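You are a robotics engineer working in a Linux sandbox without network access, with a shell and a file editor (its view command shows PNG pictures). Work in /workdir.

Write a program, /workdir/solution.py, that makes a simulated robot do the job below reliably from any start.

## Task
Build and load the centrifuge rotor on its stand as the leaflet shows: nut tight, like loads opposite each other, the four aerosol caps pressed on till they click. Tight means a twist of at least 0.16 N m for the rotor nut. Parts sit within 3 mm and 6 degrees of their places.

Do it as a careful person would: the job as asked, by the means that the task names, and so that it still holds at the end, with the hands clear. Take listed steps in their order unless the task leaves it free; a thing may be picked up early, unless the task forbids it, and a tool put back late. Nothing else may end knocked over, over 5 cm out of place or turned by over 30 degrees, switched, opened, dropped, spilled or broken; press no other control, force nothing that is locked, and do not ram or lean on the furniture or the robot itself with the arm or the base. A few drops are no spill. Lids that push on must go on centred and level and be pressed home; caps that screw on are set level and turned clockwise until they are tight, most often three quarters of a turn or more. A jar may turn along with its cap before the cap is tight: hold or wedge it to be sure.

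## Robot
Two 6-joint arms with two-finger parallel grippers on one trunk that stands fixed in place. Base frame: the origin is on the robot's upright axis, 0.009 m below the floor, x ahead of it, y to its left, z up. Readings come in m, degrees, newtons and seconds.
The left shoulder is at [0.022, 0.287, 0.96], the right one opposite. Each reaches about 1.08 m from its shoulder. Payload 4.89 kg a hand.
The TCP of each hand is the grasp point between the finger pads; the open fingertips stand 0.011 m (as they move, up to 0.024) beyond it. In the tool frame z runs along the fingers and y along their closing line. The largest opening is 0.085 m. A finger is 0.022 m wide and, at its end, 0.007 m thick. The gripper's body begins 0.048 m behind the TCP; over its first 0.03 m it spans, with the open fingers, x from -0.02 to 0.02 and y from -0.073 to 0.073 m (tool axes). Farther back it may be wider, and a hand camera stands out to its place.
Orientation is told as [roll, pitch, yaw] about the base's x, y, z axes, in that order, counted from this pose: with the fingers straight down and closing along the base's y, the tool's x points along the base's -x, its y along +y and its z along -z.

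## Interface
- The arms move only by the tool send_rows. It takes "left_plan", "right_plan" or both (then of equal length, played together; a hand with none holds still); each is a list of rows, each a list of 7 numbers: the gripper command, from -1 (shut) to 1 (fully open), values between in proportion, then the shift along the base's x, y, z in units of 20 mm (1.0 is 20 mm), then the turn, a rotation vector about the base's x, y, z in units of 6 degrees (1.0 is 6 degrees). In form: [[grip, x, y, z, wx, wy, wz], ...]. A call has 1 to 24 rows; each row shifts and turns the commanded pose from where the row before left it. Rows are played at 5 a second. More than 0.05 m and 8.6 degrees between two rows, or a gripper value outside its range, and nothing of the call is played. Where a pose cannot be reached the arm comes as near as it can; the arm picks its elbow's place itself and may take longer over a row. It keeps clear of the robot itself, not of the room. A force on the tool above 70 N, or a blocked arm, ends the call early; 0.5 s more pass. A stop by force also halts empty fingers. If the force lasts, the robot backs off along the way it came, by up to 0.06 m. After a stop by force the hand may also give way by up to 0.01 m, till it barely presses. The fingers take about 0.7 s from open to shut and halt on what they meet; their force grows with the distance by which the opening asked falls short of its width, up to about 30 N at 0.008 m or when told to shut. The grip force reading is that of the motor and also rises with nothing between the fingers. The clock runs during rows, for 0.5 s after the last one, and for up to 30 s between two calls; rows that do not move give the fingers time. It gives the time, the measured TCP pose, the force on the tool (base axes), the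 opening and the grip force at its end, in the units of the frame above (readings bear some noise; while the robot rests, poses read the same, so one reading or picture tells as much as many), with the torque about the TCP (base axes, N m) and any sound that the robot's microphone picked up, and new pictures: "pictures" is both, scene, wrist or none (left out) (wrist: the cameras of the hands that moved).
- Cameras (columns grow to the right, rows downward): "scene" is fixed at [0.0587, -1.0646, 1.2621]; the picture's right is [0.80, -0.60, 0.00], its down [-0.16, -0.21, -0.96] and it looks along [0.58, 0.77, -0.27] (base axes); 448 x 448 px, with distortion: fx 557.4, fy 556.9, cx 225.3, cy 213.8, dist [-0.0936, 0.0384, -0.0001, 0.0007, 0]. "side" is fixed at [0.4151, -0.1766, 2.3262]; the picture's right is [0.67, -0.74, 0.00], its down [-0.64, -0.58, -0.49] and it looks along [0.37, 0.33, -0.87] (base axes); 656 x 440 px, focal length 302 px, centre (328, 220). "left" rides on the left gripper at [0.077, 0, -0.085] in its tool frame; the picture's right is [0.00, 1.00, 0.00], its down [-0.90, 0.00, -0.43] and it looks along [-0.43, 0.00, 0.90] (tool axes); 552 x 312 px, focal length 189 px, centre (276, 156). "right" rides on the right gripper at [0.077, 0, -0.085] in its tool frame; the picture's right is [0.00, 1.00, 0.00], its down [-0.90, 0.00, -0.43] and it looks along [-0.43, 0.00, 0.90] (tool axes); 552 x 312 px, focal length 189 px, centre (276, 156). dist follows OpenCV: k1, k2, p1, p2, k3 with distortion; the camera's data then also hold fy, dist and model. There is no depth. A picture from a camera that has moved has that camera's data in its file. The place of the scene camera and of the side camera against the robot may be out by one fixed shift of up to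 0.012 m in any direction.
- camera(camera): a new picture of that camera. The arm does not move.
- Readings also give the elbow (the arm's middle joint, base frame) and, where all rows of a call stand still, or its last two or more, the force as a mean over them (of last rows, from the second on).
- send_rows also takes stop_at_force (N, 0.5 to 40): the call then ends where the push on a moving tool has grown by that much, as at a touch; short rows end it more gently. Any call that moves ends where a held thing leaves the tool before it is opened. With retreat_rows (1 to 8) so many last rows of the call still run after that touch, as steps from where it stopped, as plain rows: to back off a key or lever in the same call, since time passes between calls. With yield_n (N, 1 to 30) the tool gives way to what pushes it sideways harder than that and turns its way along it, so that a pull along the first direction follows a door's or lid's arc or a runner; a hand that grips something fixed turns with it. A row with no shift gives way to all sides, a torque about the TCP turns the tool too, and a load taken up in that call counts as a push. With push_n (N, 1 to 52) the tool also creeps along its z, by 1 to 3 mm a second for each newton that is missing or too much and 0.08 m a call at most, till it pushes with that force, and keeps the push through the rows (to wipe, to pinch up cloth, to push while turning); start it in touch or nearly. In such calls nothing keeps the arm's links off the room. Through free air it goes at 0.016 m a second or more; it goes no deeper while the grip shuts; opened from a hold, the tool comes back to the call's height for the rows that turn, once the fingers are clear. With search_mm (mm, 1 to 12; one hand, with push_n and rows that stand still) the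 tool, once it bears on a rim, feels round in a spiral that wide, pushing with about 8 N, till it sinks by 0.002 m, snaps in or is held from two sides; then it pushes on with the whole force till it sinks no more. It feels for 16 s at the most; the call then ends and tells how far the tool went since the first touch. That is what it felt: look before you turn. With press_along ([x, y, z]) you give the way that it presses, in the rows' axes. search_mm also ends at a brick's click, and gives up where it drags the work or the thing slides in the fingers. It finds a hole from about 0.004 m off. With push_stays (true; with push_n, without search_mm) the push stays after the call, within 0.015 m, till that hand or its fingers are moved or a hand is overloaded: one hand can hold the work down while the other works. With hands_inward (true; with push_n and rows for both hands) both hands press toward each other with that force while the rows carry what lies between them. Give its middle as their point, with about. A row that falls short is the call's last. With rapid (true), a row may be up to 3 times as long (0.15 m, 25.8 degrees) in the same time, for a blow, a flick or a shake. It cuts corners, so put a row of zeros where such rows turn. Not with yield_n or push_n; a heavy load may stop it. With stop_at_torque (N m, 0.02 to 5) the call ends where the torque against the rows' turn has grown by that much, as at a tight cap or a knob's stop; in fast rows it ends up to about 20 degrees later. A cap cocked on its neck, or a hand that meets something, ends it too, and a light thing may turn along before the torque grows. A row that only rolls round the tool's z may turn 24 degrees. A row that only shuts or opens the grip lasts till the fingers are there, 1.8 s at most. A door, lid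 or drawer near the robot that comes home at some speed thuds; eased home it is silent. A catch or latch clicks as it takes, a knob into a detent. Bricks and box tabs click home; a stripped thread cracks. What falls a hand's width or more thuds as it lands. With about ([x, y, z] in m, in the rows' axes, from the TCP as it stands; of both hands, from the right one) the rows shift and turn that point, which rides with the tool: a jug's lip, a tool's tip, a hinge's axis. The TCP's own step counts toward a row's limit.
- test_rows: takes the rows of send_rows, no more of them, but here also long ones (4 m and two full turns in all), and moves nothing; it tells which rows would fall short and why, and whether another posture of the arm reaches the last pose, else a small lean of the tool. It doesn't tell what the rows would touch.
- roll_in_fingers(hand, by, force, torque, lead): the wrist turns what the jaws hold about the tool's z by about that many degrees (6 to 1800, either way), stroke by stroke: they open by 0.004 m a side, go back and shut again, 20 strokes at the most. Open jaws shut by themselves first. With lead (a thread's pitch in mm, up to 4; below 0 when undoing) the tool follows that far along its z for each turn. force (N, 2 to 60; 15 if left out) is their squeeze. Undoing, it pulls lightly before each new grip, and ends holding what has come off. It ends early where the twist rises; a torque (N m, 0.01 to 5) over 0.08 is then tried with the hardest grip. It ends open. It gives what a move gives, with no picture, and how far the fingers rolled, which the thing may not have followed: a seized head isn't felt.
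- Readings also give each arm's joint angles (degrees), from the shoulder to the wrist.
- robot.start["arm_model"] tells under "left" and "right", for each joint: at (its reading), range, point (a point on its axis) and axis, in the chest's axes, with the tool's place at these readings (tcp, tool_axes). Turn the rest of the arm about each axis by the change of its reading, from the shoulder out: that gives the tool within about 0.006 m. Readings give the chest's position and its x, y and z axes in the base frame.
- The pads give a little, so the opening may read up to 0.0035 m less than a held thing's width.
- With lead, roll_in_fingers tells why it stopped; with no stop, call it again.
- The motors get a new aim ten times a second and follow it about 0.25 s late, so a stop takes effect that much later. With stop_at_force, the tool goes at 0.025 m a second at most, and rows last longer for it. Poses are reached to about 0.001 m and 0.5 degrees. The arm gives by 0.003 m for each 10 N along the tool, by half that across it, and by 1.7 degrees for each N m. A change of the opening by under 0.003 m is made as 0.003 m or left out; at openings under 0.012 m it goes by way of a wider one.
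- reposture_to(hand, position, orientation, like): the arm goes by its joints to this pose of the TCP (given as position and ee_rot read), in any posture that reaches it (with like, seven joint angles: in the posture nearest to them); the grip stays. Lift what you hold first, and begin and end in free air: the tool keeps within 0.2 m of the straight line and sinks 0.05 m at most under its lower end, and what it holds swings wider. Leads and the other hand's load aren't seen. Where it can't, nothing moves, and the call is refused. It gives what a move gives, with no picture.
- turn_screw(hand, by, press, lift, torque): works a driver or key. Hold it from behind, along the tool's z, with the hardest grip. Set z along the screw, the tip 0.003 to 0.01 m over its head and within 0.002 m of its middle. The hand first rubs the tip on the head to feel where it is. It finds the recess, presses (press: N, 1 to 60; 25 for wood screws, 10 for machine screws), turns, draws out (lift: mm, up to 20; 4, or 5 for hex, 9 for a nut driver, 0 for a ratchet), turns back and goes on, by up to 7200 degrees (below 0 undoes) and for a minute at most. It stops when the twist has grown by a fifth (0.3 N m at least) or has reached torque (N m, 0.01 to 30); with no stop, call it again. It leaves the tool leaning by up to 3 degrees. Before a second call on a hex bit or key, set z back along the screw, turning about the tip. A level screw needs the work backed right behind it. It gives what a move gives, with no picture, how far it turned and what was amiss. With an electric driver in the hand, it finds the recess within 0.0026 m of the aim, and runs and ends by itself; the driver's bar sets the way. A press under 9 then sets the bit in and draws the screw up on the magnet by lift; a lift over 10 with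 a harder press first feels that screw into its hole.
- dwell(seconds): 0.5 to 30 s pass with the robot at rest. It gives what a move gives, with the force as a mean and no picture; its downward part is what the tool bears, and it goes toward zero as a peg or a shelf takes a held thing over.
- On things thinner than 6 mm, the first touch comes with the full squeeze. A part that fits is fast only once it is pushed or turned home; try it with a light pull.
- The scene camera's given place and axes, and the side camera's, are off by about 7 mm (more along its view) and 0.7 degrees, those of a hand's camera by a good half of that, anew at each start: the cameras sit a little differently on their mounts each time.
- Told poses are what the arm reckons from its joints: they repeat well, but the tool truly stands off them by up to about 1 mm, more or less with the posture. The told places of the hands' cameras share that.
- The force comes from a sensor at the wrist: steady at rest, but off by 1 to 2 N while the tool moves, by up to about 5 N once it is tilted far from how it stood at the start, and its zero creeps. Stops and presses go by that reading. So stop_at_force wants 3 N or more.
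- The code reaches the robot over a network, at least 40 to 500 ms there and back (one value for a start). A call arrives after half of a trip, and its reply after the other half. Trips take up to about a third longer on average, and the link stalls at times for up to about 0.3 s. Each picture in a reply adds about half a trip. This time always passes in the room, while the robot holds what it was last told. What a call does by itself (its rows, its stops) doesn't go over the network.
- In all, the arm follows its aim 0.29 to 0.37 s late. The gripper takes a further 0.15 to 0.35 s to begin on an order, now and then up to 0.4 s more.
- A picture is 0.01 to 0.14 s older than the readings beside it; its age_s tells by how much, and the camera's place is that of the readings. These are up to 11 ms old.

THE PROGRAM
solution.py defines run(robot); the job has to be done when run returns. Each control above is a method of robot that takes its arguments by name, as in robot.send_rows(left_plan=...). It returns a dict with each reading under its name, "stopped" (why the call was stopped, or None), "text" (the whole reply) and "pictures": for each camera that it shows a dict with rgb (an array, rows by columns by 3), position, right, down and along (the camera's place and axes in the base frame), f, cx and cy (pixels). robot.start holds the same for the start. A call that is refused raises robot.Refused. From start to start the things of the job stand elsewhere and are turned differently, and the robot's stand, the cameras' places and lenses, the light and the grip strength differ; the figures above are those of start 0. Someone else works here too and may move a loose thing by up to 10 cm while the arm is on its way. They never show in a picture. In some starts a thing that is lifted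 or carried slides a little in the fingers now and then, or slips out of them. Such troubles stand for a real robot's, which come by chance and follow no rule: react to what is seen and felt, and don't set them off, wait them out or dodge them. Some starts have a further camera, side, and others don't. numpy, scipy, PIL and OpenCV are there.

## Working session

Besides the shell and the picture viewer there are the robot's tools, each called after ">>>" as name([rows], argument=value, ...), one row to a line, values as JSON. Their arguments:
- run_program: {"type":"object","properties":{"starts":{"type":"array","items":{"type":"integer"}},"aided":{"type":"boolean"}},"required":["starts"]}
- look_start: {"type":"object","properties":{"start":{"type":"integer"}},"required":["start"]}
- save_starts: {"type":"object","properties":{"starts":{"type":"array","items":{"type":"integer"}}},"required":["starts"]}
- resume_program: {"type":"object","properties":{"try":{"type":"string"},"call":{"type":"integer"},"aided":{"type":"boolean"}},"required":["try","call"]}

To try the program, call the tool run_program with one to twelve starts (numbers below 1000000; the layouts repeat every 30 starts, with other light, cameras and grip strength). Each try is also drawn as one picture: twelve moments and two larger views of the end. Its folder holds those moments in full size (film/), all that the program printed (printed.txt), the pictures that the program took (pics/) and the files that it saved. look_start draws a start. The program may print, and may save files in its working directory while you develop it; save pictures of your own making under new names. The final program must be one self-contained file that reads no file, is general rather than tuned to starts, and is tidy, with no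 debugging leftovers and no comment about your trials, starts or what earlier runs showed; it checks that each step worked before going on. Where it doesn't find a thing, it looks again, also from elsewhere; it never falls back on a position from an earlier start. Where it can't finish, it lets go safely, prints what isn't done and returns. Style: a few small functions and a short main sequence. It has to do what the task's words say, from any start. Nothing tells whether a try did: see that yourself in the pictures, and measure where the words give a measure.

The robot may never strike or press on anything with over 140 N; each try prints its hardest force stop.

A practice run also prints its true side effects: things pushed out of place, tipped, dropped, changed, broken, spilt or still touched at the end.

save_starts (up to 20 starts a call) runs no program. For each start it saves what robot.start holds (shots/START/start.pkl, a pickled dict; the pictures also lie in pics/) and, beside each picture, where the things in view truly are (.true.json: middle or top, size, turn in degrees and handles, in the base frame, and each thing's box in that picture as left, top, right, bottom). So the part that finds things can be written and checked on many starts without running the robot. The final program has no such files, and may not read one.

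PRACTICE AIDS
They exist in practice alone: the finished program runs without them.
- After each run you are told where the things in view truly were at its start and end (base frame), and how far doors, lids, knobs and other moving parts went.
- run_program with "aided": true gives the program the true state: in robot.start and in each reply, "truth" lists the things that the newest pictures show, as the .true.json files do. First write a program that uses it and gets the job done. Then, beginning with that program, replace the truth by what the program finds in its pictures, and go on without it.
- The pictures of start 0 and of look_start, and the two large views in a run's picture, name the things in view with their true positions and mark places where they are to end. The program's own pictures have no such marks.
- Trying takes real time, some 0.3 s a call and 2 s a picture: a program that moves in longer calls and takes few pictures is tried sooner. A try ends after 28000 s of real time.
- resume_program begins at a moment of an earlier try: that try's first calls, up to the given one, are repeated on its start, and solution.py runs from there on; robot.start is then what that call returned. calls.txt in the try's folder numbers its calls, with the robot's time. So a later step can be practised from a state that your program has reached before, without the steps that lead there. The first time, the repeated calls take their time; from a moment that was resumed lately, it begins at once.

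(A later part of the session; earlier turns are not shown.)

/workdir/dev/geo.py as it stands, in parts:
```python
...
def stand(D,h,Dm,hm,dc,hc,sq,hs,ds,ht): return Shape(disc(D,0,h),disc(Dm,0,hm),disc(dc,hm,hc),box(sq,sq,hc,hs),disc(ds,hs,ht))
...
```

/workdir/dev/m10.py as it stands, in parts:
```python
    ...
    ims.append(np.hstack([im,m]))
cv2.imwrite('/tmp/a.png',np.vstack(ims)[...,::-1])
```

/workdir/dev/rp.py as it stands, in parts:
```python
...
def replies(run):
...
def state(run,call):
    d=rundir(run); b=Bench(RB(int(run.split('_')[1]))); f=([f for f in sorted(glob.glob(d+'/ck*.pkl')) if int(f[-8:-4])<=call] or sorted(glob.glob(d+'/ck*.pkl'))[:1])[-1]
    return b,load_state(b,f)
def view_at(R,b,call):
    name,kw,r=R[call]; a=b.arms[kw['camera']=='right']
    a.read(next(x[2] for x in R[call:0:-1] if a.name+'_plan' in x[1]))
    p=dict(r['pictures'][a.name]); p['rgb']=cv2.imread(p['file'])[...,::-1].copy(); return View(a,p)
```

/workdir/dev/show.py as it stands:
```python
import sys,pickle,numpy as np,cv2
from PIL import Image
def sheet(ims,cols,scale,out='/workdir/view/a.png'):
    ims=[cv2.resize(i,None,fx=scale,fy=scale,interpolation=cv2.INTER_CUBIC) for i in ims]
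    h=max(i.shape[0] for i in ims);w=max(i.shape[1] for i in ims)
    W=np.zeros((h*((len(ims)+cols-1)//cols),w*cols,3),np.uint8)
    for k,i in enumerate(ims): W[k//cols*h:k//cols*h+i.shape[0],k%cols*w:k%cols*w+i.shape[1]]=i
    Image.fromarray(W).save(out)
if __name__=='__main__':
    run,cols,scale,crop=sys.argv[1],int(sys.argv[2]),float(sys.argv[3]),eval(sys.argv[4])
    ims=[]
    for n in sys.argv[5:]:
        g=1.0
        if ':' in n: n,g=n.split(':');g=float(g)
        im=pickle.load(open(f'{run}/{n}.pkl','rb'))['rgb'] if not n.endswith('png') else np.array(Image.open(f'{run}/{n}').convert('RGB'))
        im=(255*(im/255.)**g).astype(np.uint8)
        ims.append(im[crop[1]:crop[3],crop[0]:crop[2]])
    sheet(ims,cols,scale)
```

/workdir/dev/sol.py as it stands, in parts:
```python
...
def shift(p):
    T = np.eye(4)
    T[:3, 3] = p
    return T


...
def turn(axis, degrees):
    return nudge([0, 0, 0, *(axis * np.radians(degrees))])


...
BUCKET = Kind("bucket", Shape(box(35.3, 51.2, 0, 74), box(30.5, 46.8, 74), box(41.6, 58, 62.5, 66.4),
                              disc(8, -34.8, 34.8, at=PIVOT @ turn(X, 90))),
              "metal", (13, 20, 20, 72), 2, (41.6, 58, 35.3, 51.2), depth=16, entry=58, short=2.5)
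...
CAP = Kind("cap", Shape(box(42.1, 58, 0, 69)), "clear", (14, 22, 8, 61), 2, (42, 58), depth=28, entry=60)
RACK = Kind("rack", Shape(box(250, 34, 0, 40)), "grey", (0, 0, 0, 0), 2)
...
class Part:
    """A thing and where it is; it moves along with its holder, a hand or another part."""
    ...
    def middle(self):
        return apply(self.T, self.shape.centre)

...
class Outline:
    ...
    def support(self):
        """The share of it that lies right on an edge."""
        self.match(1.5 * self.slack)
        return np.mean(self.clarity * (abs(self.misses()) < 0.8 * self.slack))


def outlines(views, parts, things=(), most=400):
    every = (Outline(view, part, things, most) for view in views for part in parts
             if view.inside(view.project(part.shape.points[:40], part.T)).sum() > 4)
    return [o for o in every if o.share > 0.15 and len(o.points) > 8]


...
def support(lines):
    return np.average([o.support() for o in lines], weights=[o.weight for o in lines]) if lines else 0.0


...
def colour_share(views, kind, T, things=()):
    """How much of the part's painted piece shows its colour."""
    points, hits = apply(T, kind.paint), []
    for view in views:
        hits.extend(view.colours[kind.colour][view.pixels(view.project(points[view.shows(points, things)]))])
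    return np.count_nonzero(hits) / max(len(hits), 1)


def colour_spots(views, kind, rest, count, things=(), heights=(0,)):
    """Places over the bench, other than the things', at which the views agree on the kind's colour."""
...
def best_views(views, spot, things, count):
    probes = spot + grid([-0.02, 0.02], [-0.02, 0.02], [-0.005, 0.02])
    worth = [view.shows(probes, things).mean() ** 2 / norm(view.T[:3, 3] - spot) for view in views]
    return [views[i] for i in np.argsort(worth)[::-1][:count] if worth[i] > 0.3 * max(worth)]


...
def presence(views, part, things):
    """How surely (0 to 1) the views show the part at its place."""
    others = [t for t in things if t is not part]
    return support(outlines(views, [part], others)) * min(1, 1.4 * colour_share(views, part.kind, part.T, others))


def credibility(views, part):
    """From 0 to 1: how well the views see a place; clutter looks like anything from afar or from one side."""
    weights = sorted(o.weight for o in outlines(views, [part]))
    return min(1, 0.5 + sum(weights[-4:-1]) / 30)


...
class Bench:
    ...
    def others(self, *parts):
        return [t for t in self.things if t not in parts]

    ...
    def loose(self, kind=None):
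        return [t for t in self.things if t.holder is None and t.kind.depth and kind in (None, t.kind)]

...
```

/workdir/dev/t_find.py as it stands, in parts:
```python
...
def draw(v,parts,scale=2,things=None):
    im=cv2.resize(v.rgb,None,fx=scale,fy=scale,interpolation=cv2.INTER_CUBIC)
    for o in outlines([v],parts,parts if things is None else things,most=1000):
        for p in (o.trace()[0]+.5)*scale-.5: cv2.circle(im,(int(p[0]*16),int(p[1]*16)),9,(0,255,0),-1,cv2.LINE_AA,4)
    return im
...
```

```bash
cd /workdir/dev && cat pre.py | head -80; cat > q6.py <<'E'
from rp import *
import re
from collections import defaultdict
L=defaultdict(list)
for d in sorted(glob.glob('/workdir/runs/0*')):
    run=os.path.basename(d).replace('_start','_')
    if int(run[:3]) not in (11,12,16,18,21,23): continue
    try: b,seats=state(run,0)
    except Exception as e: print(run,'err',e); continue
    k=int(run.split('_')[1])
    L[k%30].append((run,b.stand.middle[:2].round(3).tolist(),round(b.arms[0].origin[2],3),sorted(t.middle[:2].round(3).tolist() for t in b.loose(BUCKET))[-1]))
for k in sorted(L): print(k,*L[k])
E
python3 q6.py
```

```text
import os
for _k in ("OMP_NUM_THREADS", "OPENBLAS_NUM_THREADS"): os.environ[_k] = "1"
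import numpy as np, time, pickle, cv2
cv2.setNumThreads(1)
LOG = [None]
CLOCK = [0.0]
def note(*a):
    s = " ".join(np.array2string(x * (1000 if abs(x).max(initial=0) < 2 else 1), precision=1, suppress_small=True, max_line_width=200) if isinstance(x, np.ndarray) else (f"{x:.3g}" if isinstance(x, (float, np.floating)) else str(x)) for x in a)
    if LOG[0] is None: print(s)
    elif LOG[0]: LOG[0].write(f"{CLOCK[0]:.0f}s cpu{time.process_time():.0f} {s}\n"); LOG[0].flush()
SNAPS = [0]
CALLS = [0]
def snap(name, views, parts, *a):
    SNAPS[0] += 1
    note(f"[{SNAPS[0]}]", name, *a)
    if not LOG[0]: return
    ims = []
    for v in views:
        im = cv2.resize(v.rgb, None, fx=2, fy=2, interpolation=cv2.INTER_CUBIC)
        for k, p in enumerate(parts):
            for o in outlines([v], [p], parts if name != "doubt" else (), most=1000):
                for q in (o.trace()[0] + .5) * 2 - .5: cv2.circle(im, (int(q[0] * 16), int(q[1] * 16)), 8, (0, 255, 0) if k == 0 else (255, 0, 255), -1, cv2.LINE_AA, 4)
        ims.append(im)
    cv2.imwrite(f"snap{SNAPS[0]:03d}.jpg", np.vstack(ims)[..., ::-1], [cv2.IMWRITE_JPEG_QUALITY, 88])
def kinds():
    return {k.name: k for k in (*STOCK, RACK)}
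def checkpoint(bench, seats, name):
    note("== checkpoint call", CALLS[0], name)
    if not LOG[0]: return
    every = list(bench.things) + [s for s in seats if s not in bench.things]
    rows = [(p.kind.name, p.local, every.index(p.holder) if p.holder in every else p.holder and p.holder.name, {k: v for k, v in vars(p).items() if k not in ("kind", "shape", "holder", "local")}) for p in every]
    pickle.dump(dict(rows=rows, n=len(bench.things), seats=[every.index(s) for s in seats], area=bench.area, upset=bench.upset, last={k.name: v for k, v in bench.last_seen.items()}, name=name, time=CLOCK[0],
                     arms=[{k: v for k, v in vars(a).items() if k not in ("robot", "reply")} for a in bench.arms]), open(f"ck{CALLS[0]:04d}.pkl", "wb"))
def load_state(bench, f):
    d = pickle.loads(f) if isinstance(f, bytes) else pickle.load(open(f, "rb")); every = [Part(kinds()[r[0]], r[1]) for r in d["rows"]]
    for p, r in zip(every, d["rows"]): p.holder = None if r[2] is None else bench.arms[r[2] == "right"] if isinstance(r[2], str) else every[r[2]]; vars(p).update(r[3])
    bench.things, bench.area = every[:d["n"]], d["area"]; bench.stand = next(t for t in every if t.kind is STAND)
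    for a, v in zip(bench.arms, d["arms"]): vars(a).update(v)
    bench.upset, bench.ckname = d.get("upset", []), d.get("name")
    bench.last_seen = {kinds()[k]: v for k, v in d.get("last", {}).items()}
    return [every[i] for i in d["seats"]]
CK = None
def restore(bench):
    st = bench.arms[0].robot.start
    if st["time"] < 1: return None
    note("restoring", pickle.loads(CK)["time"], st["time"], *[a.told[:3, 3] - v["told"][:3, 3] for a, v in zip(bench.arms, pickle.loads(CK)["arms"])])
    CALLS[0] = CKCALL
    return load_state(bench, CK)


0 ('011_30', [0.85, -0.039], np.float64(0.746), [0.933, 0.16]) ('018_60', [0.849, -0.04], np.float64(0.74), [0.932, 0.159]) ('023_90', [0.85, -0.039], np.float64(0.743), [0.933, 0.159])
1 ('011_31', [0.889, -0.026], np.float64(0.745), [0.975, 0.26]) ('018_61', [0.889, -0.026], np.float64(0.735), [0.976, 0.26]) ('023_91', [0.889, -0.026], np.float64(0.735), [0.975, 0.26])
2 ('011_32', [0.879, 0.032], np.float64(0.74), [0.946, 0.438]) ('018_62', [0.879, 0.032], np.float64(0.742), [0.947, 0.438]) ('023_92', [0.879, 0.032], np.float64(0.749), [0.947, 0.438])
3 ('011_33', [0.883, 0.208], np.float64(0.742), [1.105, 0.568]) ('012_63', [0.883, 0.209], np.float64(0.749), [1.106, 0.57]) ('023_93', [0.883, 0.208], np.float64(0.741), [1.124, 0.321])
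4 ('011_34', [0.91, -0.073], np.float64(0.74), [1.067, 0.197]) ('018_64', [0.911, -0.073], np.float64(0.745), [1.067, 0.198]) ('023_94', [0.911, -0.074], np.float64(0.746), [1.069, 0.197])
5 ('012_35', [0.833, 0.05], np.float64(0.737), [0.964, 0.493]) ('018_65', [0.833, 0.049], np.float64(0.745), [0.964, 0.492]) ('023_95', [0.834, 0.05], np.float64(0.738), [0.965, 0.493])
6 ('011_36', [0.956, 0.029], np.float64(0.738), [1.099, 0.431]) ('016_66', [0.956, 0.03], np.float64(0.736), [1.099, 0.43]) ('023_96', [0.956, 0.03], np.float64(0.734), [1.098, 0.431])
7 ('012_37', [0.838, 0.055], np.float64(0.731), [0.889, 0.23]) ('018_67', [0.838, 0.055], np.float64(0.74), [0.889, 0.229]) ('023_97', [0.838, 0.055], np.float64(0.741), [0.889, 0.23])
8 ('011_38', [0.896, -0.087], np.float64(0.734), [0.994, 0.068]) ('018_68', [0.897, -0.088], np.float64(0.746), [0.994, 0.067])
9 ('011_39', [0.924, 0.131], np.float64(0.738), [1.048, 0.484]) ('018_69', [0.925, 0.131], np.float64(0.747), [1.05, 0.484])
10 ('012_40', [0.826, 0.008], np.float64(0.731), [1.089, 0.294]) ('018_70', [0.826, 0.009], np.float64(0.74), [1.09, 0.296])
11 ('012_41', [0.86, 0.101], np.float64(0.742), [0.906, 0.421]) ('018_71', [0.86, 0.1], np.float64(0.744), [0.906, 0.421])
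12 ('012_42', [0.849, 0.033], np.float64(0.731), [0.921, 0.316]) ('021_72', [0.849, 0.033], np.float64(0.74), [0.921, 0.316])
13 ('012_43', [0.857, -0.033], np.float64(0.742), [0.886, 0.138]) ('021_73', [0.856, -0.033], np.float64(0.738), [0.886, 0.138])
14 ('012_44', [0.906, -0.04], np.float64(0.748), [1.063, 0.284]) ('018_74', [0.909, -0.042], np.float64(0.736), [1.065, 0.283])
15 ('012_45', [0.857, 0.107], np.float64(0.737), [0.968, 0.354]) ('018_75', [0.857, 0.105], np.float64(0.741), [0.968, 0.353])
16 ('012_46', [0.805, -0.002], np.float64(0.749), [1.077, 0.282]) ('021_76', [0.804, -0.002], np.float64(0.742), [1.076, 0.282])
17 ('016_47', [0.831, 0.02], np.float64(0.737), [0.987, 0.326]) ('021_77', [0.831, 0.02], np.float64(0.737), [0.988, 0.326])
18 ('016_48', [0.832, 0.134], np.float64(0.735), [0.978, 0.493]) ('021_78', [0.833, 0.134], np.float64(0.741), [0.98, 0.494])
19 ('012_49', [0.893, 0.125], np.float64(0.73), [0.971, 0.517]) ('021_79', [0.892, 0.126], np.float64(0.743), [0.97, 0.518])
20 ('016_50', [0.887, -0.088], np.float64(0.73), [0.9, 0.302]) ('021_80', [0.888, -0.087], np.float64(0.745), [0.899, 0.302])
21 ('016_51', [0.901, 0.096], np.float64(0.731), [0.981, 0.484]) ('021_81', [0.902, 0.096], np.float64(0.739), [0.982, 0.485])
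22 ('016_52', [0.857, 0.113], np.float64(0.745), [0.952, 0.503]) ('021_82', [0.856, 0.113], np.float64(0.738), [0.952, 0.502])
23 ('016_53', [0.86, -0.137], np.float64(0.737), [0.985, 0.244]) ('021_83', [0.86, -0.137], np.float64(0.732), [0.985, 0.243])
24 ('016_54', [0.872, -0.143], np.float64(0.745), [1.04, 0.228]) ('021_84', [0.872, -0.143], np.float64(0.742), [1.039, 0.229])
25 ('016_55', [0.834, -0.002], np.float64(0.736), [1.012, 0.338]) ('021_85', [0.833, -0.003], np.float64(0.731), [1.011, 0.337])
26 ('016_56', [0.822, 0.069], np.float64(0.749), [0.861, 0.369]) ('023_86', [0.821, 0.069], np.float64(0.744), [0.859, 0.369])
27 ('016_57', [0.847, -0.011], np.float64(0.732), [1.061, 0.376]) ('023_87', [0.848, -0.012], np.float64(0.749), [1.062, 0.376])
28 ('016_58', [0.829, -0.031], np.float64(0.737), [0.935, 0.403]) ('023_88', [0.828, -0.032], np.float64(0.742), [0.935, 0.402])
29 ('012_59', [0.856, 0.018], np.float64(0.736), [1.026, 0.02]) ('023_89', [0.856, 0.017], np.float64(0.746), [1.027, 0.019])
```

```bash
cd /workdir/dev && cat src/3_vision.py src/4_find.py
```

```text
# ---------------------------------------------------------------- pictures

class View:
    """A hand camera's picture, with its edge and colour maps."""

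    def __init__(self, arm, picture):
        self.arm, self.rgb = arm, picture["rgb"]
        self.f, self.centre = picture["f"], np.array([picture["cx"], picture["cy"]]) - 0.5
        self.told = shift(picture["position"])
        self.told[:3, :3] = Rotation.from_matrix(np.c_[picture["right"], picture["down"], picture["along"]]).as_matrix()
        self.gripper, self.tool = gripper_shape(round(arm.opening / MM)), arm.told

    @property
    def T(self):
        return shift(-self.arm.origin) @ self.told @ self.arm.mount

    def carried_along(self):
        """The same picture as if taken from where the hand is now: true to what the hand holds."""
        view = copy(self)
        view.told, view.unblocked = self.arm.told @ inv(self.tool) @ self.told, np.ones(self.rgb.shape[:2], bool)
        return view

    def as_then(self, things):
        """The things, with the one in the hand where it was when the picture was taken."""
        tool = shift(-self.arm.origin) @ self.tool
        return [Part(t.kind, tool @ t.local) if t.holder is self.arm else t for t in things]

    def project(self, points, T=np.eye(4)):
        q = apply(inv(self.T) @ T, points)
        return self.f * q[..., :2] / np.maximum(q[..., 2:], 1e-3) + self.centre

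    def inside(self, uv):
        return ((uv > 3) & (uv < np.array(self.rgb.shape[1::-1]) - 4)).all(-1)

    def pixels(self, uv):
        uv = np.clip(uv + 0.5, 0, np.array(self.rgb.shape[1::-1]) - 1).astype(int)
        return uv[..., 1], uv[..., 0]

    def shows(self, points, things=()):
        """Which points are in the picture and hidden neither by the gripper nor by the things."""
        uv, eye = self.project(points), self.T[:3, 3]
        seen = self.inside(uv) & self.unblocked[self.pixels(uv)]
        for thing in things:
            back = inv(thing.T)
            seen[seen] = ~thing.shape.hides(apply(back, points[seen]), apply(back, eye))
        return seen

    def covered(self, things):
        """The pixels that the things take up."""
        mask = np.zeros(self.rgb.shape[:2], np.uint8)
        for thing in things:
            uv = self.project(thing.shape.points, thing.T)
            if self.inside(uv).any() and abs(uv).max() < 3000:
                cv2.fillConvexPoly(mask, cv2.convexHull(np.round(uv).astype(np.int32)), 1)
        return cv2.dilate(mask, np.ones((5, 5))) > 0

    @cached_property
    def unblocked(self):
        rows, columns = self.rgb.shape[:2]
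        vu = grid(np.arange(1, rows, 3), np.arange(1, columns, 3))
        camera = inv(self.tool) @ self.told @ self.arm.mount
        ends = apply(camera, np.c_[(vu[:, ::-1] - self.centre) / self.f, np.ones(len(vu))])
        hidden = self.gripper.hides(ends, camera[:3, 3]).reshape(len(range(1, rows, 3)), -1)
        return cv2.resize(hidden.astype(np.float32), (columns, rows)) < 0.2

    @cached_property
    def lab(self):
        return cv2.GaussianBlur(cv2.cvtColor(self.rgb.astype(np.float32) / 255, cv2.COLOR_RGB2Lab), (0, 0), 0.6)

    @cached_property
    def slopes(self):
        """For twelve directions, how clearly an edge runs across them at or next to each pixel."""
        gx, gy = (cv2.Sobel(self.lab, -1, *order, scale=1 / 8) for order in ((1, 0), (0, 1)))
        xx, xy, yy = (cv2.GaussianBlur(dot(a, b), (0, 0), 0.6) for a, b in ((gx, gx), (gx, gy), (gy, gy)))
        power, maps = xx + yy + 1e-6, []
        strength = power / (power + 1.5 + 0.5 * cv2.GaussianBlur(power, (0, 0), 3))
        for t in np.arange(12) * np.pi / 12:
            c, s = float(np.cos(t)), float(np.sin(t))
            aligned = (c * c * xx + 2 * c * s * xy + s * s * yy) / power
            maps.append(cv2.GaussianBlur(255 * strength * cv2.pow(aligned, 6), (0, 0), 0.8).astype(np.uint8))
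        return np.array(maps)

    @cached_property
    def tint(self):
        """Logarithm of each colour channel over that of the white bench."""
        image = np.log(cv2.GaussianBlur(self.rgb.astype(np.float32), (0, 0), 1) + 8)
        spots = grid(np.arange(0.62, 1.1, 0.012), np.arange(-0.45, 0.45, 0.012), [0])
        bench = image[self.pixels(self.project(spots[self.shows(spots)]))]
        bench = bench if len(bench) > 20 else image[::8, ::8].reshape(-1, 3)
        white = np.median(bench[bench.min(1) >= np.median(bench.min(1))], 0)
        self.arm.casts.append(white - white[1])
        return image - white[1] - np.median(self.arm.casts, 0)

    @cached_property
    def colours(self):
        r, g, b = self.tint.transpose(2, 0, 1)
        blue = ((b - r > 0.42) & (b - g > 0.24)).astype(np.uint8)
        for contour in cv2.findContours(blue, cv2.RETR_EXTERNAL, cv2.CHAIN_APPROX_SIMPLE)[0]:
            cv2.fillConvexPoly(blue, cv2.convexHull(contour), 1)
        neutral = abs(b - r) < 0.22 - 0.1 * g
        glinting = cv2.morphologyEx(g, cv2.MORPH_GRADIENT, np.ones((9, 9))) > 0.3
        return {"red": (r - g > 0.45) & (g - b < 0.5 * (r - g)), "yellow": (g - b > 0.35) & (r - g < 0.4) & (r > g),
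                "blue": blue > 0, "clear": (b - r > 0.12) & (b - r < 0.7) & (b - g > 0.04),
                "black": (g < -0.7) & (abs(g - r) < 0.25), "grey": neutral & (g < -0.14) & (g > -0.8),
                "metal": neutral * np.maximum(np.minimum(-g, 1) * (g < -0.14), 0.4 * glinting)}

    def nearest_edges(self, uv, normals, reach):
        """Offset along each normal to the likeliest edge, and how clear (0 to 1) that edge is."""
        s = np.arange(-np.ceil(reach) - 1.5, np.ceil(reach) + 1.6, 0.5)
        line = (uv[:, None] + s[:, None] * normals[:, None]).astype(np.float32)
        along = (normals[:, None, ::-1] * [1, -1]).astype(np.float32)
        profile = sum(cv2.remap(self.lab, line + k * along, None, cv2.INTER_CUBIC, borderMode=cv2.BORDER_REPLICATE)
                      for k in (-1, 0, 1)) / 3
        g, s = norm(profile[:, 2:] - profile[:, :-2], axis=2), s[2:-2]
        peaks = g[:, 1:-1] * ((g[:, 1:-1] >= g[:, :-2]) & (g[:, 1:-1] > g[:, 2:]))
        i, k = np.arange(len(uv)), (np.sqrt(peaks) * np.exp(-(s / reach) ** 2)).argmax(1)
        a, b, c = g[i, k], g[i, k + 1], g[i, k + 2]
        offset = s[k] + np.clip((a - c) / (a - 2 * b + c - 1e-6), -1, 1) / 4
        return offset, peaks[i, k] ** 2 / (peaks[i, k] ** 2 + 4)


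class Outline:
    """The edge samples of a part that a view should show."""

    def __init__(self, view, part, things=(), most=400):
        self.view, self.part = view, part
        shape, eye = part.shape, apply(inv(part.T), view.T[:3, 3])
        i = shape.facing(eye)[:most]
        i = i[~shape.hides(shape.points[i], eye)]
        opaque = [t for t in things if t is not part and t.kind is not CAP]
        seen = view.shows(apply(part.T, shape.points[i]), opaque)
        self.points, self.tangents = shape.points[i[seen]], shape.tangents[i[seen]]
        self.share = seen.sum() / max(len(seen), 1)
        self.weight = self.share / max(norm(eye - shape.centre), 0.2) ** 2
        self.slack = max(1, 0.13 / norm(eye - self.points, axis=1).min(initial=1))

    def trace(self):
        """Places in the picture and the normals there."""
        uv, ahead = self.view.project(np.array([self.points, self.points + 1e-4 * self.tangents]), self.part.T)
        return uv, unit(ahead - uv)[:, ::-1] * [1, -1]

    def likeness(self, offsets):
        """How well it lies on edges after each of these shifts, in the picture or in space."""
        uv, normals = self.trace()
        bins = np.round(np.arctan2(normals[:, 1], normals[:, 0]) * 12 / np.pi).astype(int) % 12
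        if offsets.shape[1] == 2:
            moved = uv + offsets[:, None]
        else:
            moved = self.view.project(apply(self.part.T, self.points) + offsets[:, None])
        return self.view.slopes[(bins, *self.view.pixels(moved))].mean(1) / 255

    def match(self, reach):
        """Pairs the samples with edges; over a long reach, by sliding the whole outline."""
        uv, self.normals = self.trace()
        if reach > 6:
            offsets = grid(*[np.arange(-reach, reach + 1)] * 2)
            scores = self.likeness(offsets) * (1 - 0.1 * dot(offsets, offsets) / reach ** 2)
            self.targets, self.clarity = uv + offsets[scores.argmax()], np.full(len(uv), scores.max() ** 2)
        else:
            offset, self.clarity = self.view.nearest_edges(uv, self.normals, reach)
            self.targets = uv + offset[:, None] * self.normals

    def misses(self):
        return dot(self.view.project(self.points, self.part.T) - self.targets, self.normals)

    def support(self):
        """The share of it that lies right on an edge."""
        self.match(1.5 * self.slack)
        return np.mean(self.clarity * (abs(self.misses()) < 0.8 * self.slack))


def outlines(views, parts, things=(), most=400):
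    every = (Outline(view, part, things, most) for view in views for part in parts
             if view.inside(view.project(part.shape.points[:40], part.T)).sum() > 4)
    return [o for o in every if o.share > 0.15 and len(o.points) > 8]


def fit(lines, place, spread, reaches):
    """Adjusts the numbers that place() takes, each zero give or take its spread, till the outlines lie on edges."""
    spread = np.asarray(spread, float)
    x, free = np.zeros(len(spread)), np.eye(len(spread))[spread > 0]

    def misses(x):
        place(x * spread)
        return np.concatenate([o.misses() for o in lines])

    for reach in reaches if lines else ():
        for o in lines:
            o.match(reach)
        trust = np.concatenate([o.clarity * min(1, 80 * o.share / len(o.points)) for o in lines])
        r, step = misses(x), np.zeros(len(free))
        J = np.array([misses(x + 1e-3 * e) - r for e in free]).T / 1e-3
        for width in np.array([2, 1.4, 1, 1, 1]) * 0.3 * reach:
            w = trust / (1 + ((r + J @ step) / width) ** 2) ** 2
            step = -np.linalg.solve(J.T @ (J * w[:, None]) + np.eye(len(free)), J.T @ (w * r) + free @ x)
        x = x + step @ free
        place(x * spread)


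def refine(part, lines, frame, spread, reaches=(4, 3, 2, 1.5)):
    """Fits a part's pose; the spread is for shifts along and turns about the axes of the frame."""
    before = inv(frame) @ part.T

    def place(x):
        part.T = frame @ nudge(x) @ before

    fit(lines, place, spread, reaches)


def support(lines):
    return np.average([o.support() for o in lines], weights=[o.weight for o in lines]) if lines else 0.0


# ---------------------------------------------------------------- finding the parts

SLIDING, TUMBLING = (0.01, 0.01, 0, 0, 0, 0.2), (0.01, 0.01, 0.01, 0.2, 0.2, 0.2)
BENCH_X, BENCH_Y = np.arange(0.5, 1.18, 0.005), np.arange(-0.65, 0.7, 0.005)
FOUND, SURE = 0.42, 0.6


def colour_share(views, kind, T, things=()):
    """How much of the part's painted piece shows its colour."""
    points, hits = apply(T, kind.paint), []
    for view in views:
        hits.extend(view.colours[kind.colour][view.pixels(view.project(points[view.shows(points, things)]))])
    return np.count_nonzero(hits) / max(len(hits), 1)


def colour_spots(views, kind, rest, count, things=(), heights=(0,)):
    """Places over the bench, other than the things', at which the views agree on the kind's colour."""
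    alike = [t for t in things if kind.colour in (t.kind.colour, "grey", "metal")]
    paint = apply(rest, kind.paint)
    cells = grid(BENCH_X, BENCH_Y, np.add.outer(heights, [paint[:, 2].min(), paint[:, 2].max()]).ravel())
    votes, voters = np.zeros(len(cells)), np.full(len(cells), 0.3)
    for view in views:
        weight = view.shows(cells) * np.minimum(1, 0.12 / dot(cells - view.T[:3, 3], cells - view.T[:3, 3]))
        pixels = view.pixels(view.project(cells))
        free = ~view.covered(alike)[pixels]
        votes += weight * free * view.colours[kind.colour][pixels]
        voters += weight * np.where(free, 1, 0.4)
    share = (votes / voters).reshape(len(BENCH_X), len(BENCH_Y), -1, 2).prod(3)
    size = max(1.0, np.ptp(paint[:, :2], axis=0).mean() / 0.015)
    score = np.atleast_3d(cv2.GaussianBlur(share, (0, 0), size) - 0.8 * cv2.GaussianBlur(share, (0, 0), size + 3))
    spots = []
    while len(spots) < count and score.max() > 0.03:
        i, j, k = np.unravel_index(score.argmax(), score.shape)
        spots.append(np.array([BENCH_X[i], BENCH_Y[j], paint[:, 2].mean() + heights[k]]))
        distance = np.hypot(BENCH_X[:, None] - BENCH_X[i], BENCH_Y - BENCH_Y[j])
        score *= np.interp(distance / kind.span, [1.3, 1.4, 3], [0, 0.6, 1])[..., None]
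    return spots


def turned_poses(kind, rest, spot):
    """The part in each of its distinct turns about the upright, with its painted piece at the spot."""
    standing = abs(rest[2, 2]) > 0.9
    span = (360 / kind.folds if kind.folds else 1) if standing else 180 if kind is CAP else 360
    centred = shift(-apply(rest, kind.paint).mean(0) * [1, 1, 0]) @ rest
    step = 4 if kind is CROSS or kind in TUBES else 10
    return [shift(spot * [1, 1, 0]) @ turn(Z, yaw) @ centred for yaw in np.arange(0, span, step)]


def best_views(views, spot, things, count):
    probes = spot + grid([-0.02, 0.02], [-0.02, 0.02], [-0.005, 0.02])
    worth = [view.shows(probes, things).mean() ** 2 / norm(view.T[:3, 3] - spot) for view in views]
    return [views[i] for i in np.argsort(worth)[::-1][:count] if worth[i] > 0.3 * max(worth)]


def match_at(views, kind, poses, things):
    """The part as it fits the pictures best when slid a little from one of the poses, and a score for it."""
    spot = apply(poses[0], kind.paint).mean(0)
    views = best_views(views, spot, things, 4)
    moves = grid(*[np.arange(-kind.span, kind.span, 0.002)] * 2, [0])
    best, part = 0.0, Part(kind, poses[0])
    for T in poses:
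        lines = outlines(views[:3], [Part(kind, T)], most=400 if kind is CROSS else 90)
        scores = sum(o.share * o.likeness(o.view.project(spot + moves) - o.view.project(spot)) for o in lines)
        scores = scores / (0.3 + sum(o.share for o in lines))
        if np.max(scores) > best:
            best, part.T = scores.max(), shift(moves[scores.argmax()]) @ T
    refine(part, outlines(views, [part], things), shift(part.middle), SLIDING, (7, 4, 3, 2, 1.5))
    return presence(views, part, things), part


def rough_matches(views, kind, poses):
    """Parts in the poses, the likeliest first, by views that needn't quite agree on their place."""
    offsets = grid(*[np.arange(-12, 13, 1.5)] * 2)
    views = best_views(views, apply(poses[0], kind.paint).mean(0), (), 4)
    return sorted((Part(kind, T) for T in poses), key=lambda part: -sum(
        o.share * o.likeness(offsets).max() for o in outlines(views, [part], most=400 if kind is CROSS else 90)))


def match_tumbled(views, kind, spot, things):
    """As match_at, for a part that may lean on or lie on top of other things."""
    poses = [nudge([*spot, *spin]) @ shift(-kind.paint.mean(0)) for spin in Rotation.random(2000, 0).as_rotvec()]
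    poses = [T for T in poses if kind is not CROSS or T[2, 2] > 0.3]
    views, parts = best_views(views, spot, things, 4), rough_matches(views, kind, poses)
    for count, reaches in ((40, (14, 6, 5, 4)), (15, (5, 4, 3)), (5, (3, 2, 1.5))):
        for part in parts[:count]:
            refine(part, outlines(views, [part], things), shift(part.middle), TUMBLING, reaches)
        parts = sorted(parts[:count], key=lambda part: -presence(views, part, things))
    return presence(views, parts[0], things) * is_borne(parts[0], things), parts[0]


def is_borne(part, things):
    """Whether the part is neither sunk in the bench nor afloat."""
    lowest = part.edges[:, 2].min()
    gaps = (min(t.distance(part.edges).min(), part.distance(t.edges).min()) for t in things)
    return lowest > -0.003 and min([lowest, *gaps]) < 0.006


def presence(views, part, things):
    """How surely (0 to 1) the views show the part at its place."""
    others = [t for t in things if t is not part]
    return support(outlines(views, [part], others)) * min(1, 1.4 * colour_share(views, part.kind, part.T, others))


def credibility(views, part):
    """From 0 to 1: how well the views see a place; clutter looks like anything from afar or from one side."""
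    weights = sorted(o.weight for o in outlines(views, [part]))
    return min(1, 0.5 + sum(weights[-4:-1]) / 30)


def mouth_evidence(view, part, things):
    """From -1 to 1: how clearly the view shows a cap or an adapter open at the end where it should be.

    A cap's open end shows one blue wall less than its closed one. An adapter's shows dark bores.
    """
    sight = view.T[:3, 3] - part.middle
    slant, others = unit(sight) @ part.T[:3, 2], [t for t in things if t is not part]
    face = grid(np.linspace(-0.011, 0.011, 7), np.linspace(-0.018, 0.018, 11), [0])
    near, far = (apply(part.T, face + part.kind.height * Z * top) for top in (slant > 0, slant < 0))
    if part.kind is CAP:
        blueness, free = view.tint[..., 2] - view.tint[..., 0], ~view.covered(others)
        ends = [view.pixels(view.project(end[view.shows(end)])) for end in (near, far)]
        near, far = (np.log(np.maximum(blueness[end][free[end]], 0.03)) for end in ends)
        if not 0.42 < abs(slant) < 0.88 or min(len(near), len(far)) < 30:
            return 0
        top_near = (np.median(near) - np.median(far) + 0.33) / 0.6
    else:
        if abs(slant) < 0.42 or view.shows(near, others).mean() < 0.9:
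            return 0
        light = view.tint[..., 0][view.pixels(view.project(near))].reshape(7, 11)
        top_near = ((light[0] + light[6]) / 2 - light[3]).max() / 0.15 - 1
    return np.clip(top_near, -1, 1) * np.sign(slant) * min(1, 0.15 / dot(sight, sight))


def flip(part):
    part.T = part.T @ shift(part.kind.height * Z) @ turn(Y, 180)


def calibrate(arms, views, parts, reaches):
    """Fits the cameras' mounts and the bench's height, along with the parts that show them."""
    mounts, origins, poses = [a.mount for a in arms], [a.origin for a in arms], [p.T for p in parts]

    def place(x):
        for arm, mount, origin, change in zip(arms, mounts, origins, x[1:19].reshape(2, 9)):
            arm.mount, arm.origin = mount @ nudge(change), origin + change[6:] + x[0] * Z
        for part, T, (dx, dy, yaw) in zip(parts, poses, x[19:].reshape(-1, 3)):
            part.T = T @ nudge([dx, dy, 0, 0, 0, yaw])

    lines = [o for o in outlines(views, parts, parts, most=250) if o.share > 0.5 and o.weight > 3]
    spread = [0.01] + 2 * (3 * [0.005] + 3 * [0.01] + 3 * [2e-4]) + len(parts) * [0.01, 0.01, 0.1]
    fit(lines, place, spread, reaches)
    return support(lines)
```

```bash
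cd /workdir/dev && cat t_find.py | head -60; ls /workdir/runs/023_start93/pics | head -30; cat sv.py | head -50
```

```text
from sol import *
import sol, sys, json, glob
from show import sheet
class FakeArm:
    def __init__(s): s.mount=np.eye(4); s.origin=np.array([0,0,0.74])
def truth(s):
    th={}
    for f in glob.glob(f'/workdir/shots/{s%30}/pics/*.true.json'):
        for t in json.load(open(f))['things']: th[(t['name'],tuple(t['centre']))]=t
    return list(th.values())
def draw(v,parts,scale=2,things=None):
    im=cv2.resize(v.rgb,None,fx=scale,fy=scale,interpolation=cv2.INTER_CUBIC)
    for o in outlines([v],parts,parts if things is None else things,most=1000):
        for p in (o.trace()[0]+.5)*scale-.5: cv2.circle(im,(int(p[0]*16),int(p[1]*16)),9,(0,255,0),-1,cv2.LINE_AA,4)
    return im
def loadviews(s):
    arms=[FakeArm(),FakeArm()]; views=[]
    for a,h in zip(arms,'lr'):
        for k in range(7):
            pic=pickle.load(open(f'/workdir/runs/008_start{s}/{h}{k}.pkl','rb'))
            a.opening=pic['opening']; a.told=shift(pic['p']); a.told[:3,:3]=pic['R']
            views.append(View(a,pic))
    return arms,views
if __name__=='__main__':
  for s in map(int,sys.argv[1:]):
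    arms,views=loadviews(s); t0=time.process_time()
    marks=[rough_match(views,k,spot) for k in (STAND,CROSS,*ADAPTERS) for spot in colour_spots(views,k,k.upright,STOCK[k])]
    t1=time.process_time()
    sup=calibrate(arms,views,marks,(14,8,4,3)); sup2=calibrate(arms,views,marks,(3,2,1.5))
    note('==',s,'sup',sup,sup2,'t',t1-t0,time.process_time()-t1,truth(s)[0]['foot_top_z'][0])
    for a in arms: note(gap(np.eye(4),a.mount)[0],list(gap(np.eye(4),a.mount)[1].round(2).tolist()),a.origin)
    things=[]; sc=[]
    sol.note=lambda *a: sc.append(a[2] if a[0]=='match' else a[1].round(2))
    for k,n in STOCK.items():
        t0=time.process_time(); sc.clear()
        f=find(views,k,k.rests[:1],n,things); things+=f; err=[]
        for p in f:
            if k is CAP: mouth_evidence(views,p,things)
            elif k is not NUT:
                t=min(truth(s),key=lambda t:norm(t['centre'][:2]-p.middle[:2])); per=360/k.folds if k.folds else 1e-6
                err.append('%.1f/%.0f'%(1000*norm(t['centre'][:2]-p.middle[:2]),(np.degrees(np.arctan2(p.T[1,0],p.T[0,0]))-t['yaw']+per/2)%per-per/2))
        print(' ',k.name,len(f),'' if len(f)==n else 'MISSING','t%.1f'%(time.process_time()-t0),*sc[:n+2],*(sc[-4:] if k is CAP else []),'|',*err)
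000_left.json
000_left.png
000_right.json
000_right.png
000_scene.json
000_scene.png
000_side.json
000_side.png
004_left.json
004_left.png
006_left.json
006_left.png
009_left.json
009_left.png
011_left.json
011_left.png
014_left.json
014_left.png
016_left.json
016_left.png
019_left.json
019_left.png
023_right.json
023_right.png
026_right.json
026_right.png
028_right.json
028_right.png
031_right.json
031_right.png
# redo recorded surveys and compare with the recorded result
from rp import *
sol.note=lambda *a:None
for run in sys.argv[1:]:
    R=replies(run); ref,_=state(run,0); b=Bench(RB(int(run.split('_')[1])))
    views=[view_at(R,b,c) for c in [c for c in range(1,60) if R[c][0]=='camera'][:14]]
    t0=time.time(); ok=first_stock(b,views)
    d=[(min(norm(p.middle-q.middle) for q in ref.things if q.kind is p.kind),p) for p in b.things]
    print(run,ok,round(time.time()-t0),[k.name for k in b.missing()],[(p.kind.name,(p.middle*1000).round().tolist()) for e,p in d if e>0.003],end='; ',flush=True)
```

```bash
cd /workdir/dev && cat > q7.py <<'E'
from rp import *
run='023_93'
R=replies(run); b,_=state(run,0)
views=[view_at(R,b,c) for c in [c for c in range(1,60) if R[c][0]=='camera'][:14]]
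true=Part(BUCKET,shift([1.105,.569,0])@turn(Z,-37))
for p in [*b.loose(BUCKET),true]:
    print(p.middle.round(3),'pres %.2f cred %.2f col %.2f'%(presence(best_views(views,p.middle,b.others(p),4),p,b.things),credibility(views,p),colour_share(views,BUCKET,p.T,b.others(p))),[(views.index(o.view),round(o.weight,1),round(o.support(),2)) for o in outlines(views,[p],b.things)])
print([s.round(2).tolist() for s in colour_spots(views,BUCKET,BUCKET.upright,20,[t for t in b.things if t.kind not in (BUCKET,CAP)])])
ims=[draw(views[i],[*b.loose(BUCKET),true]) for i in (1,2,3,5)]
cv2.imwrite('/tmp/a.png',np.vstack([np.hstack(ims[:2]),np.hstack(ims[2:])])[...,::-1])
E
python3 q7.py
```

```text
[0.684 0.273 0.037] pres 0.82 cred 1.00 col 1.00 [(0, np.float64(8.3), np.float32(0.85)), (1, np.float64(10.1), np.float32(0.84)), (4, np.float64(9.5), np.float32(0.77)), (6, np.float64(6.6), np.float32(0.82)), (10, np.float64(2.0), np.float32(0.55)), (13, np.float64(4.7), np.float32(0.75))]
[0.839 0.546 0.037] pres 0.81 cred 0.82 col 1.00 [(0, np.float64(4.9), np.float32(0.74)), (1, np.float64(3.8), np.float32(0.81)), (2, np.float64(8.5), np.float32(0.86)), (13, np.float64(0.8), np.float32(0.74))]
[1.124 0.321 0.037] pres 0.45 cred 0.93 col 0.81 [(1, np.float64(3.8), np.float32(0.39)), (2, np.float64(4.8), np.float32(0.51)), (3, np.float64(5.3), np.float32(0.46)), (5, np.float64(4.3), np.float32(0.42)), (10, np.float64(1.4), np.float32(0.34)), (12, np.float64(0.5), np.float32(0.33))]
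[0.66  0.561 0.037] pres 0.77 cred 0.53 col 0.98 [(0, np.float64(6.2), np.float32(0.79)), (10, np.float64(1.0), np.float32(0.64))]
[1.105 0.569 0.037] pres 0.75 cred 0.62 col 1.00 [(1, np.float64(2.5), np.float32(0.82)), (2, np.float64(2.8), np.float32(0.75)), (12, np.float64(1.0), np.float32(0.57))]
[[0.68, 0.28, 0.05], [0.84, 0.56, 0.05], [0.5, 0.13, 0.05], [0.5, -0.13, 0.05], [0.67, -0.15, 0.05], [1.12, 0.31, 0.05], [0.63, 0.2, 0.05], [0.68, -0.21, 0.05], [1.16, 0.12, 0.05], [0.66, 0.57, 0.05], [0.64, 0.14, 0.05], [0.59, -0.15, 0.05], [0.65, 0.07, 0.05], [0.68, -0.27, 0.05], [0.67, -0.09, 0.05], [0.66, -0.03, 0.05], [0.6, 0.04, 0.05], [0.69, -0.34, 0.05], [0.59, -0.02, 0.05], [0.69, -0.41, 0.05]]
```

View /tmp/a.png

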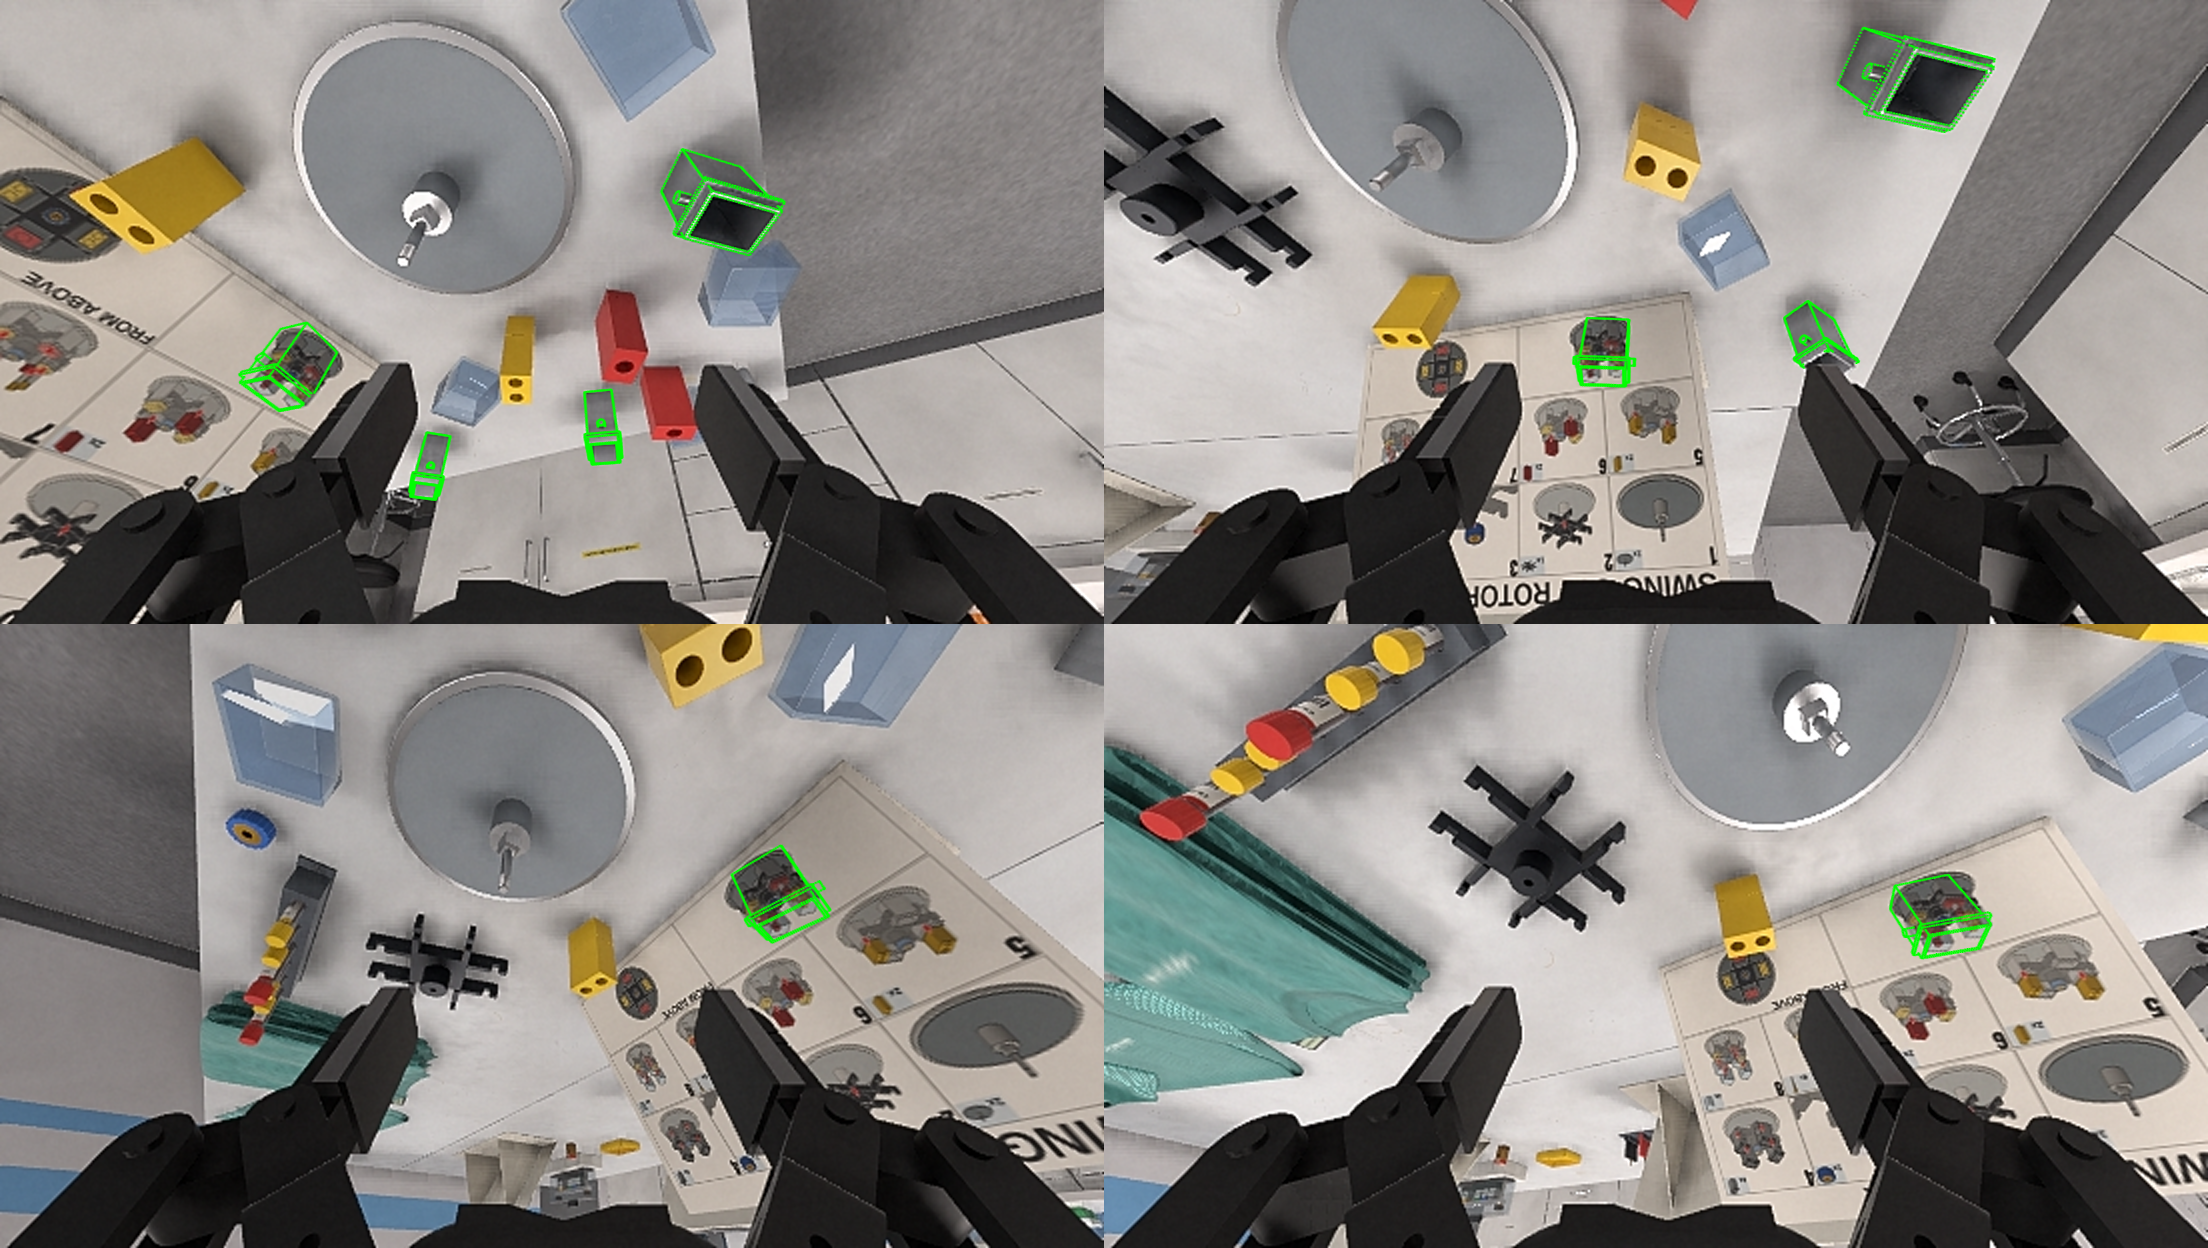

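```bash
cd /workdir/dev && cat > q8.py <<'E'
from rp import *
from collections import defaultdict
S=defaultdict(list)
for d in sorted(glob.glob('/workdir/runs/0*')):
    run=os.path.basename(d).replace('_start','_')
    if int(run[:3]) not in (16,18,21,23): continue
    R=replies(run); b,_=state(run,0)
    views=[view_at(R,b,c) for c in [c for c in range(1,60) if R[c][0]=='camera'][:14]]
    for i,p in enumerate(b.things):
        if p.kind is RACK: continue
        th=[t for t in b.things[:i] if t.kind is not p.kind]
        S[p.kind.name].append((round(float(presence(best_views(views,p.middle,th,4),p,th)),2),run,p.middle[:2].round(2).tolist()))
for k,v in S.items(): print(k,len(v),'median',sorted(v)[len(v)//2][0],*sorted(v)[:7])
E
time python3 q8.py
```

```text
stand 48 median 0.81 (0.51, '018_74', [0.91, -0.04]) (0.65, '021_80', [0.89, -0.09]) (0.71, '016_53', [0.86, -0.14]) (0.72, '023_95', [0.83, 0.05]) (0.74, '016_57', [0.85, -0.01]) (0.75, '016_58', [0.83, -0.03]) (0.75, '018_61', [0.89, -0.03])
cross 48 median 0.72 (0.58, '016_48', [0.87, -0.12]) (0.61, '023_88', [0.87, -0.29]) (0.62, '021_80', [0.9, -0.35]) (0.62, '021_81', [0.95, -0.17]) (0.63, '016_53', [0.87, -0.38]) (0.63, '018_61', [0.91, -0.34]) (0.63, '018_65', [0.9, -0.24])
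yellow adapter 96 median 0.91 (0.73, '021_80', [1.05, 0.41]) (0.74, '018_74', [1.01, 0.14]) (0.76, '021_76', [0.72, 0.4]) (0.76, '023_96', [0.74, -0.03]) (0.77, '016_47', [0.71, 0.39]) (0.77, '021_77', [0.71, 0.4]) (0.78, '023_89', [0.71, -0.02])
red adapter 96 median 0.91 (0.71, '021_80', [0.69, 0.09]) (0.73, '021_73', [0.68, 0.37]) (0.74, '018_74', [0.67, 0.37]) (0.76, '016_53', [0.71, -0.11]) (0.78, '016_57', [0.68, 0.3]) (0.78, '016_58', [0.76, 0.26]) (0.8, '016_57', [0.79, 0.2])
red tube 96 median 0.6 (0.43, '023_88', [0.7, -0.39]) (0.45, '016_56', [0.7, -0.3]) (0.46, '021_85', [0.71, -0.39]) (0.47, '018_61', [0.76, -0.41]) (0.48, '016_57', [0.74, -0.4]) (0.48, '018_60', [0.74, -0.43]) (0.49, '016_48', [0.69, -0.24])
yellow tube 192 median 0.68 (0.46, '021_81', [0.76, -0.23]) (0.48, '023_88', [0.7, -0.31]) (0.53, '021_81', [0.76, -0.19]) (0.54, '023_87', [0.73, -0.25]) (0.55, '016_53', [0.69, -0.43]) (0.55, '016_56', [0.69, -0.22]) (0.55, '016_57', [0.73, -0.25])
nut 48 median 0.87 (0.67, '016_53', [0.67, -0.24]) (0.69, '018_61', [0.81, -0.2]) (0.74, '016_56', [0.64, 0.0]) (0.74, '018_74', [0.68, -0.21]) (0.74, '021_81', [0.73, 0.04]) (0.75, '016_57', [0.69, -0.12]) (0.75, '023_91', [0.81, -0.2])
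bucket 192 median 0.74 (0.45, '023_93', [1.12, 0.32]) (0.46, '021_80', [0.83, 0.2]) (0.5, '021_80', [0.9, 0.3]) (0.51, '021_80', [0.8, 0.28]) (0.53, '021_80', [0.78, 0.07]) (0.55, '021_73', [0.8, 0.37]) (0.56, '018_74', [1.07, 0.28])
cap 192 median 0.77 (0.56, '021_80', [1.05, 0.28]) (0.57, '021_80', [0.7, 0.21]) (0.59, '021_77', [0.61, 0.39]) (0.6, '016_58', [0.65, 0.38]) (0.6, '021_80', [0.67, 0.33]) (0.61, '016_58', [0.67, 0.19]) (0.63, '016_57', [0.63, 0.18])
real	0m26.599s
user	0m25.101s
sys	0m0.355s
```

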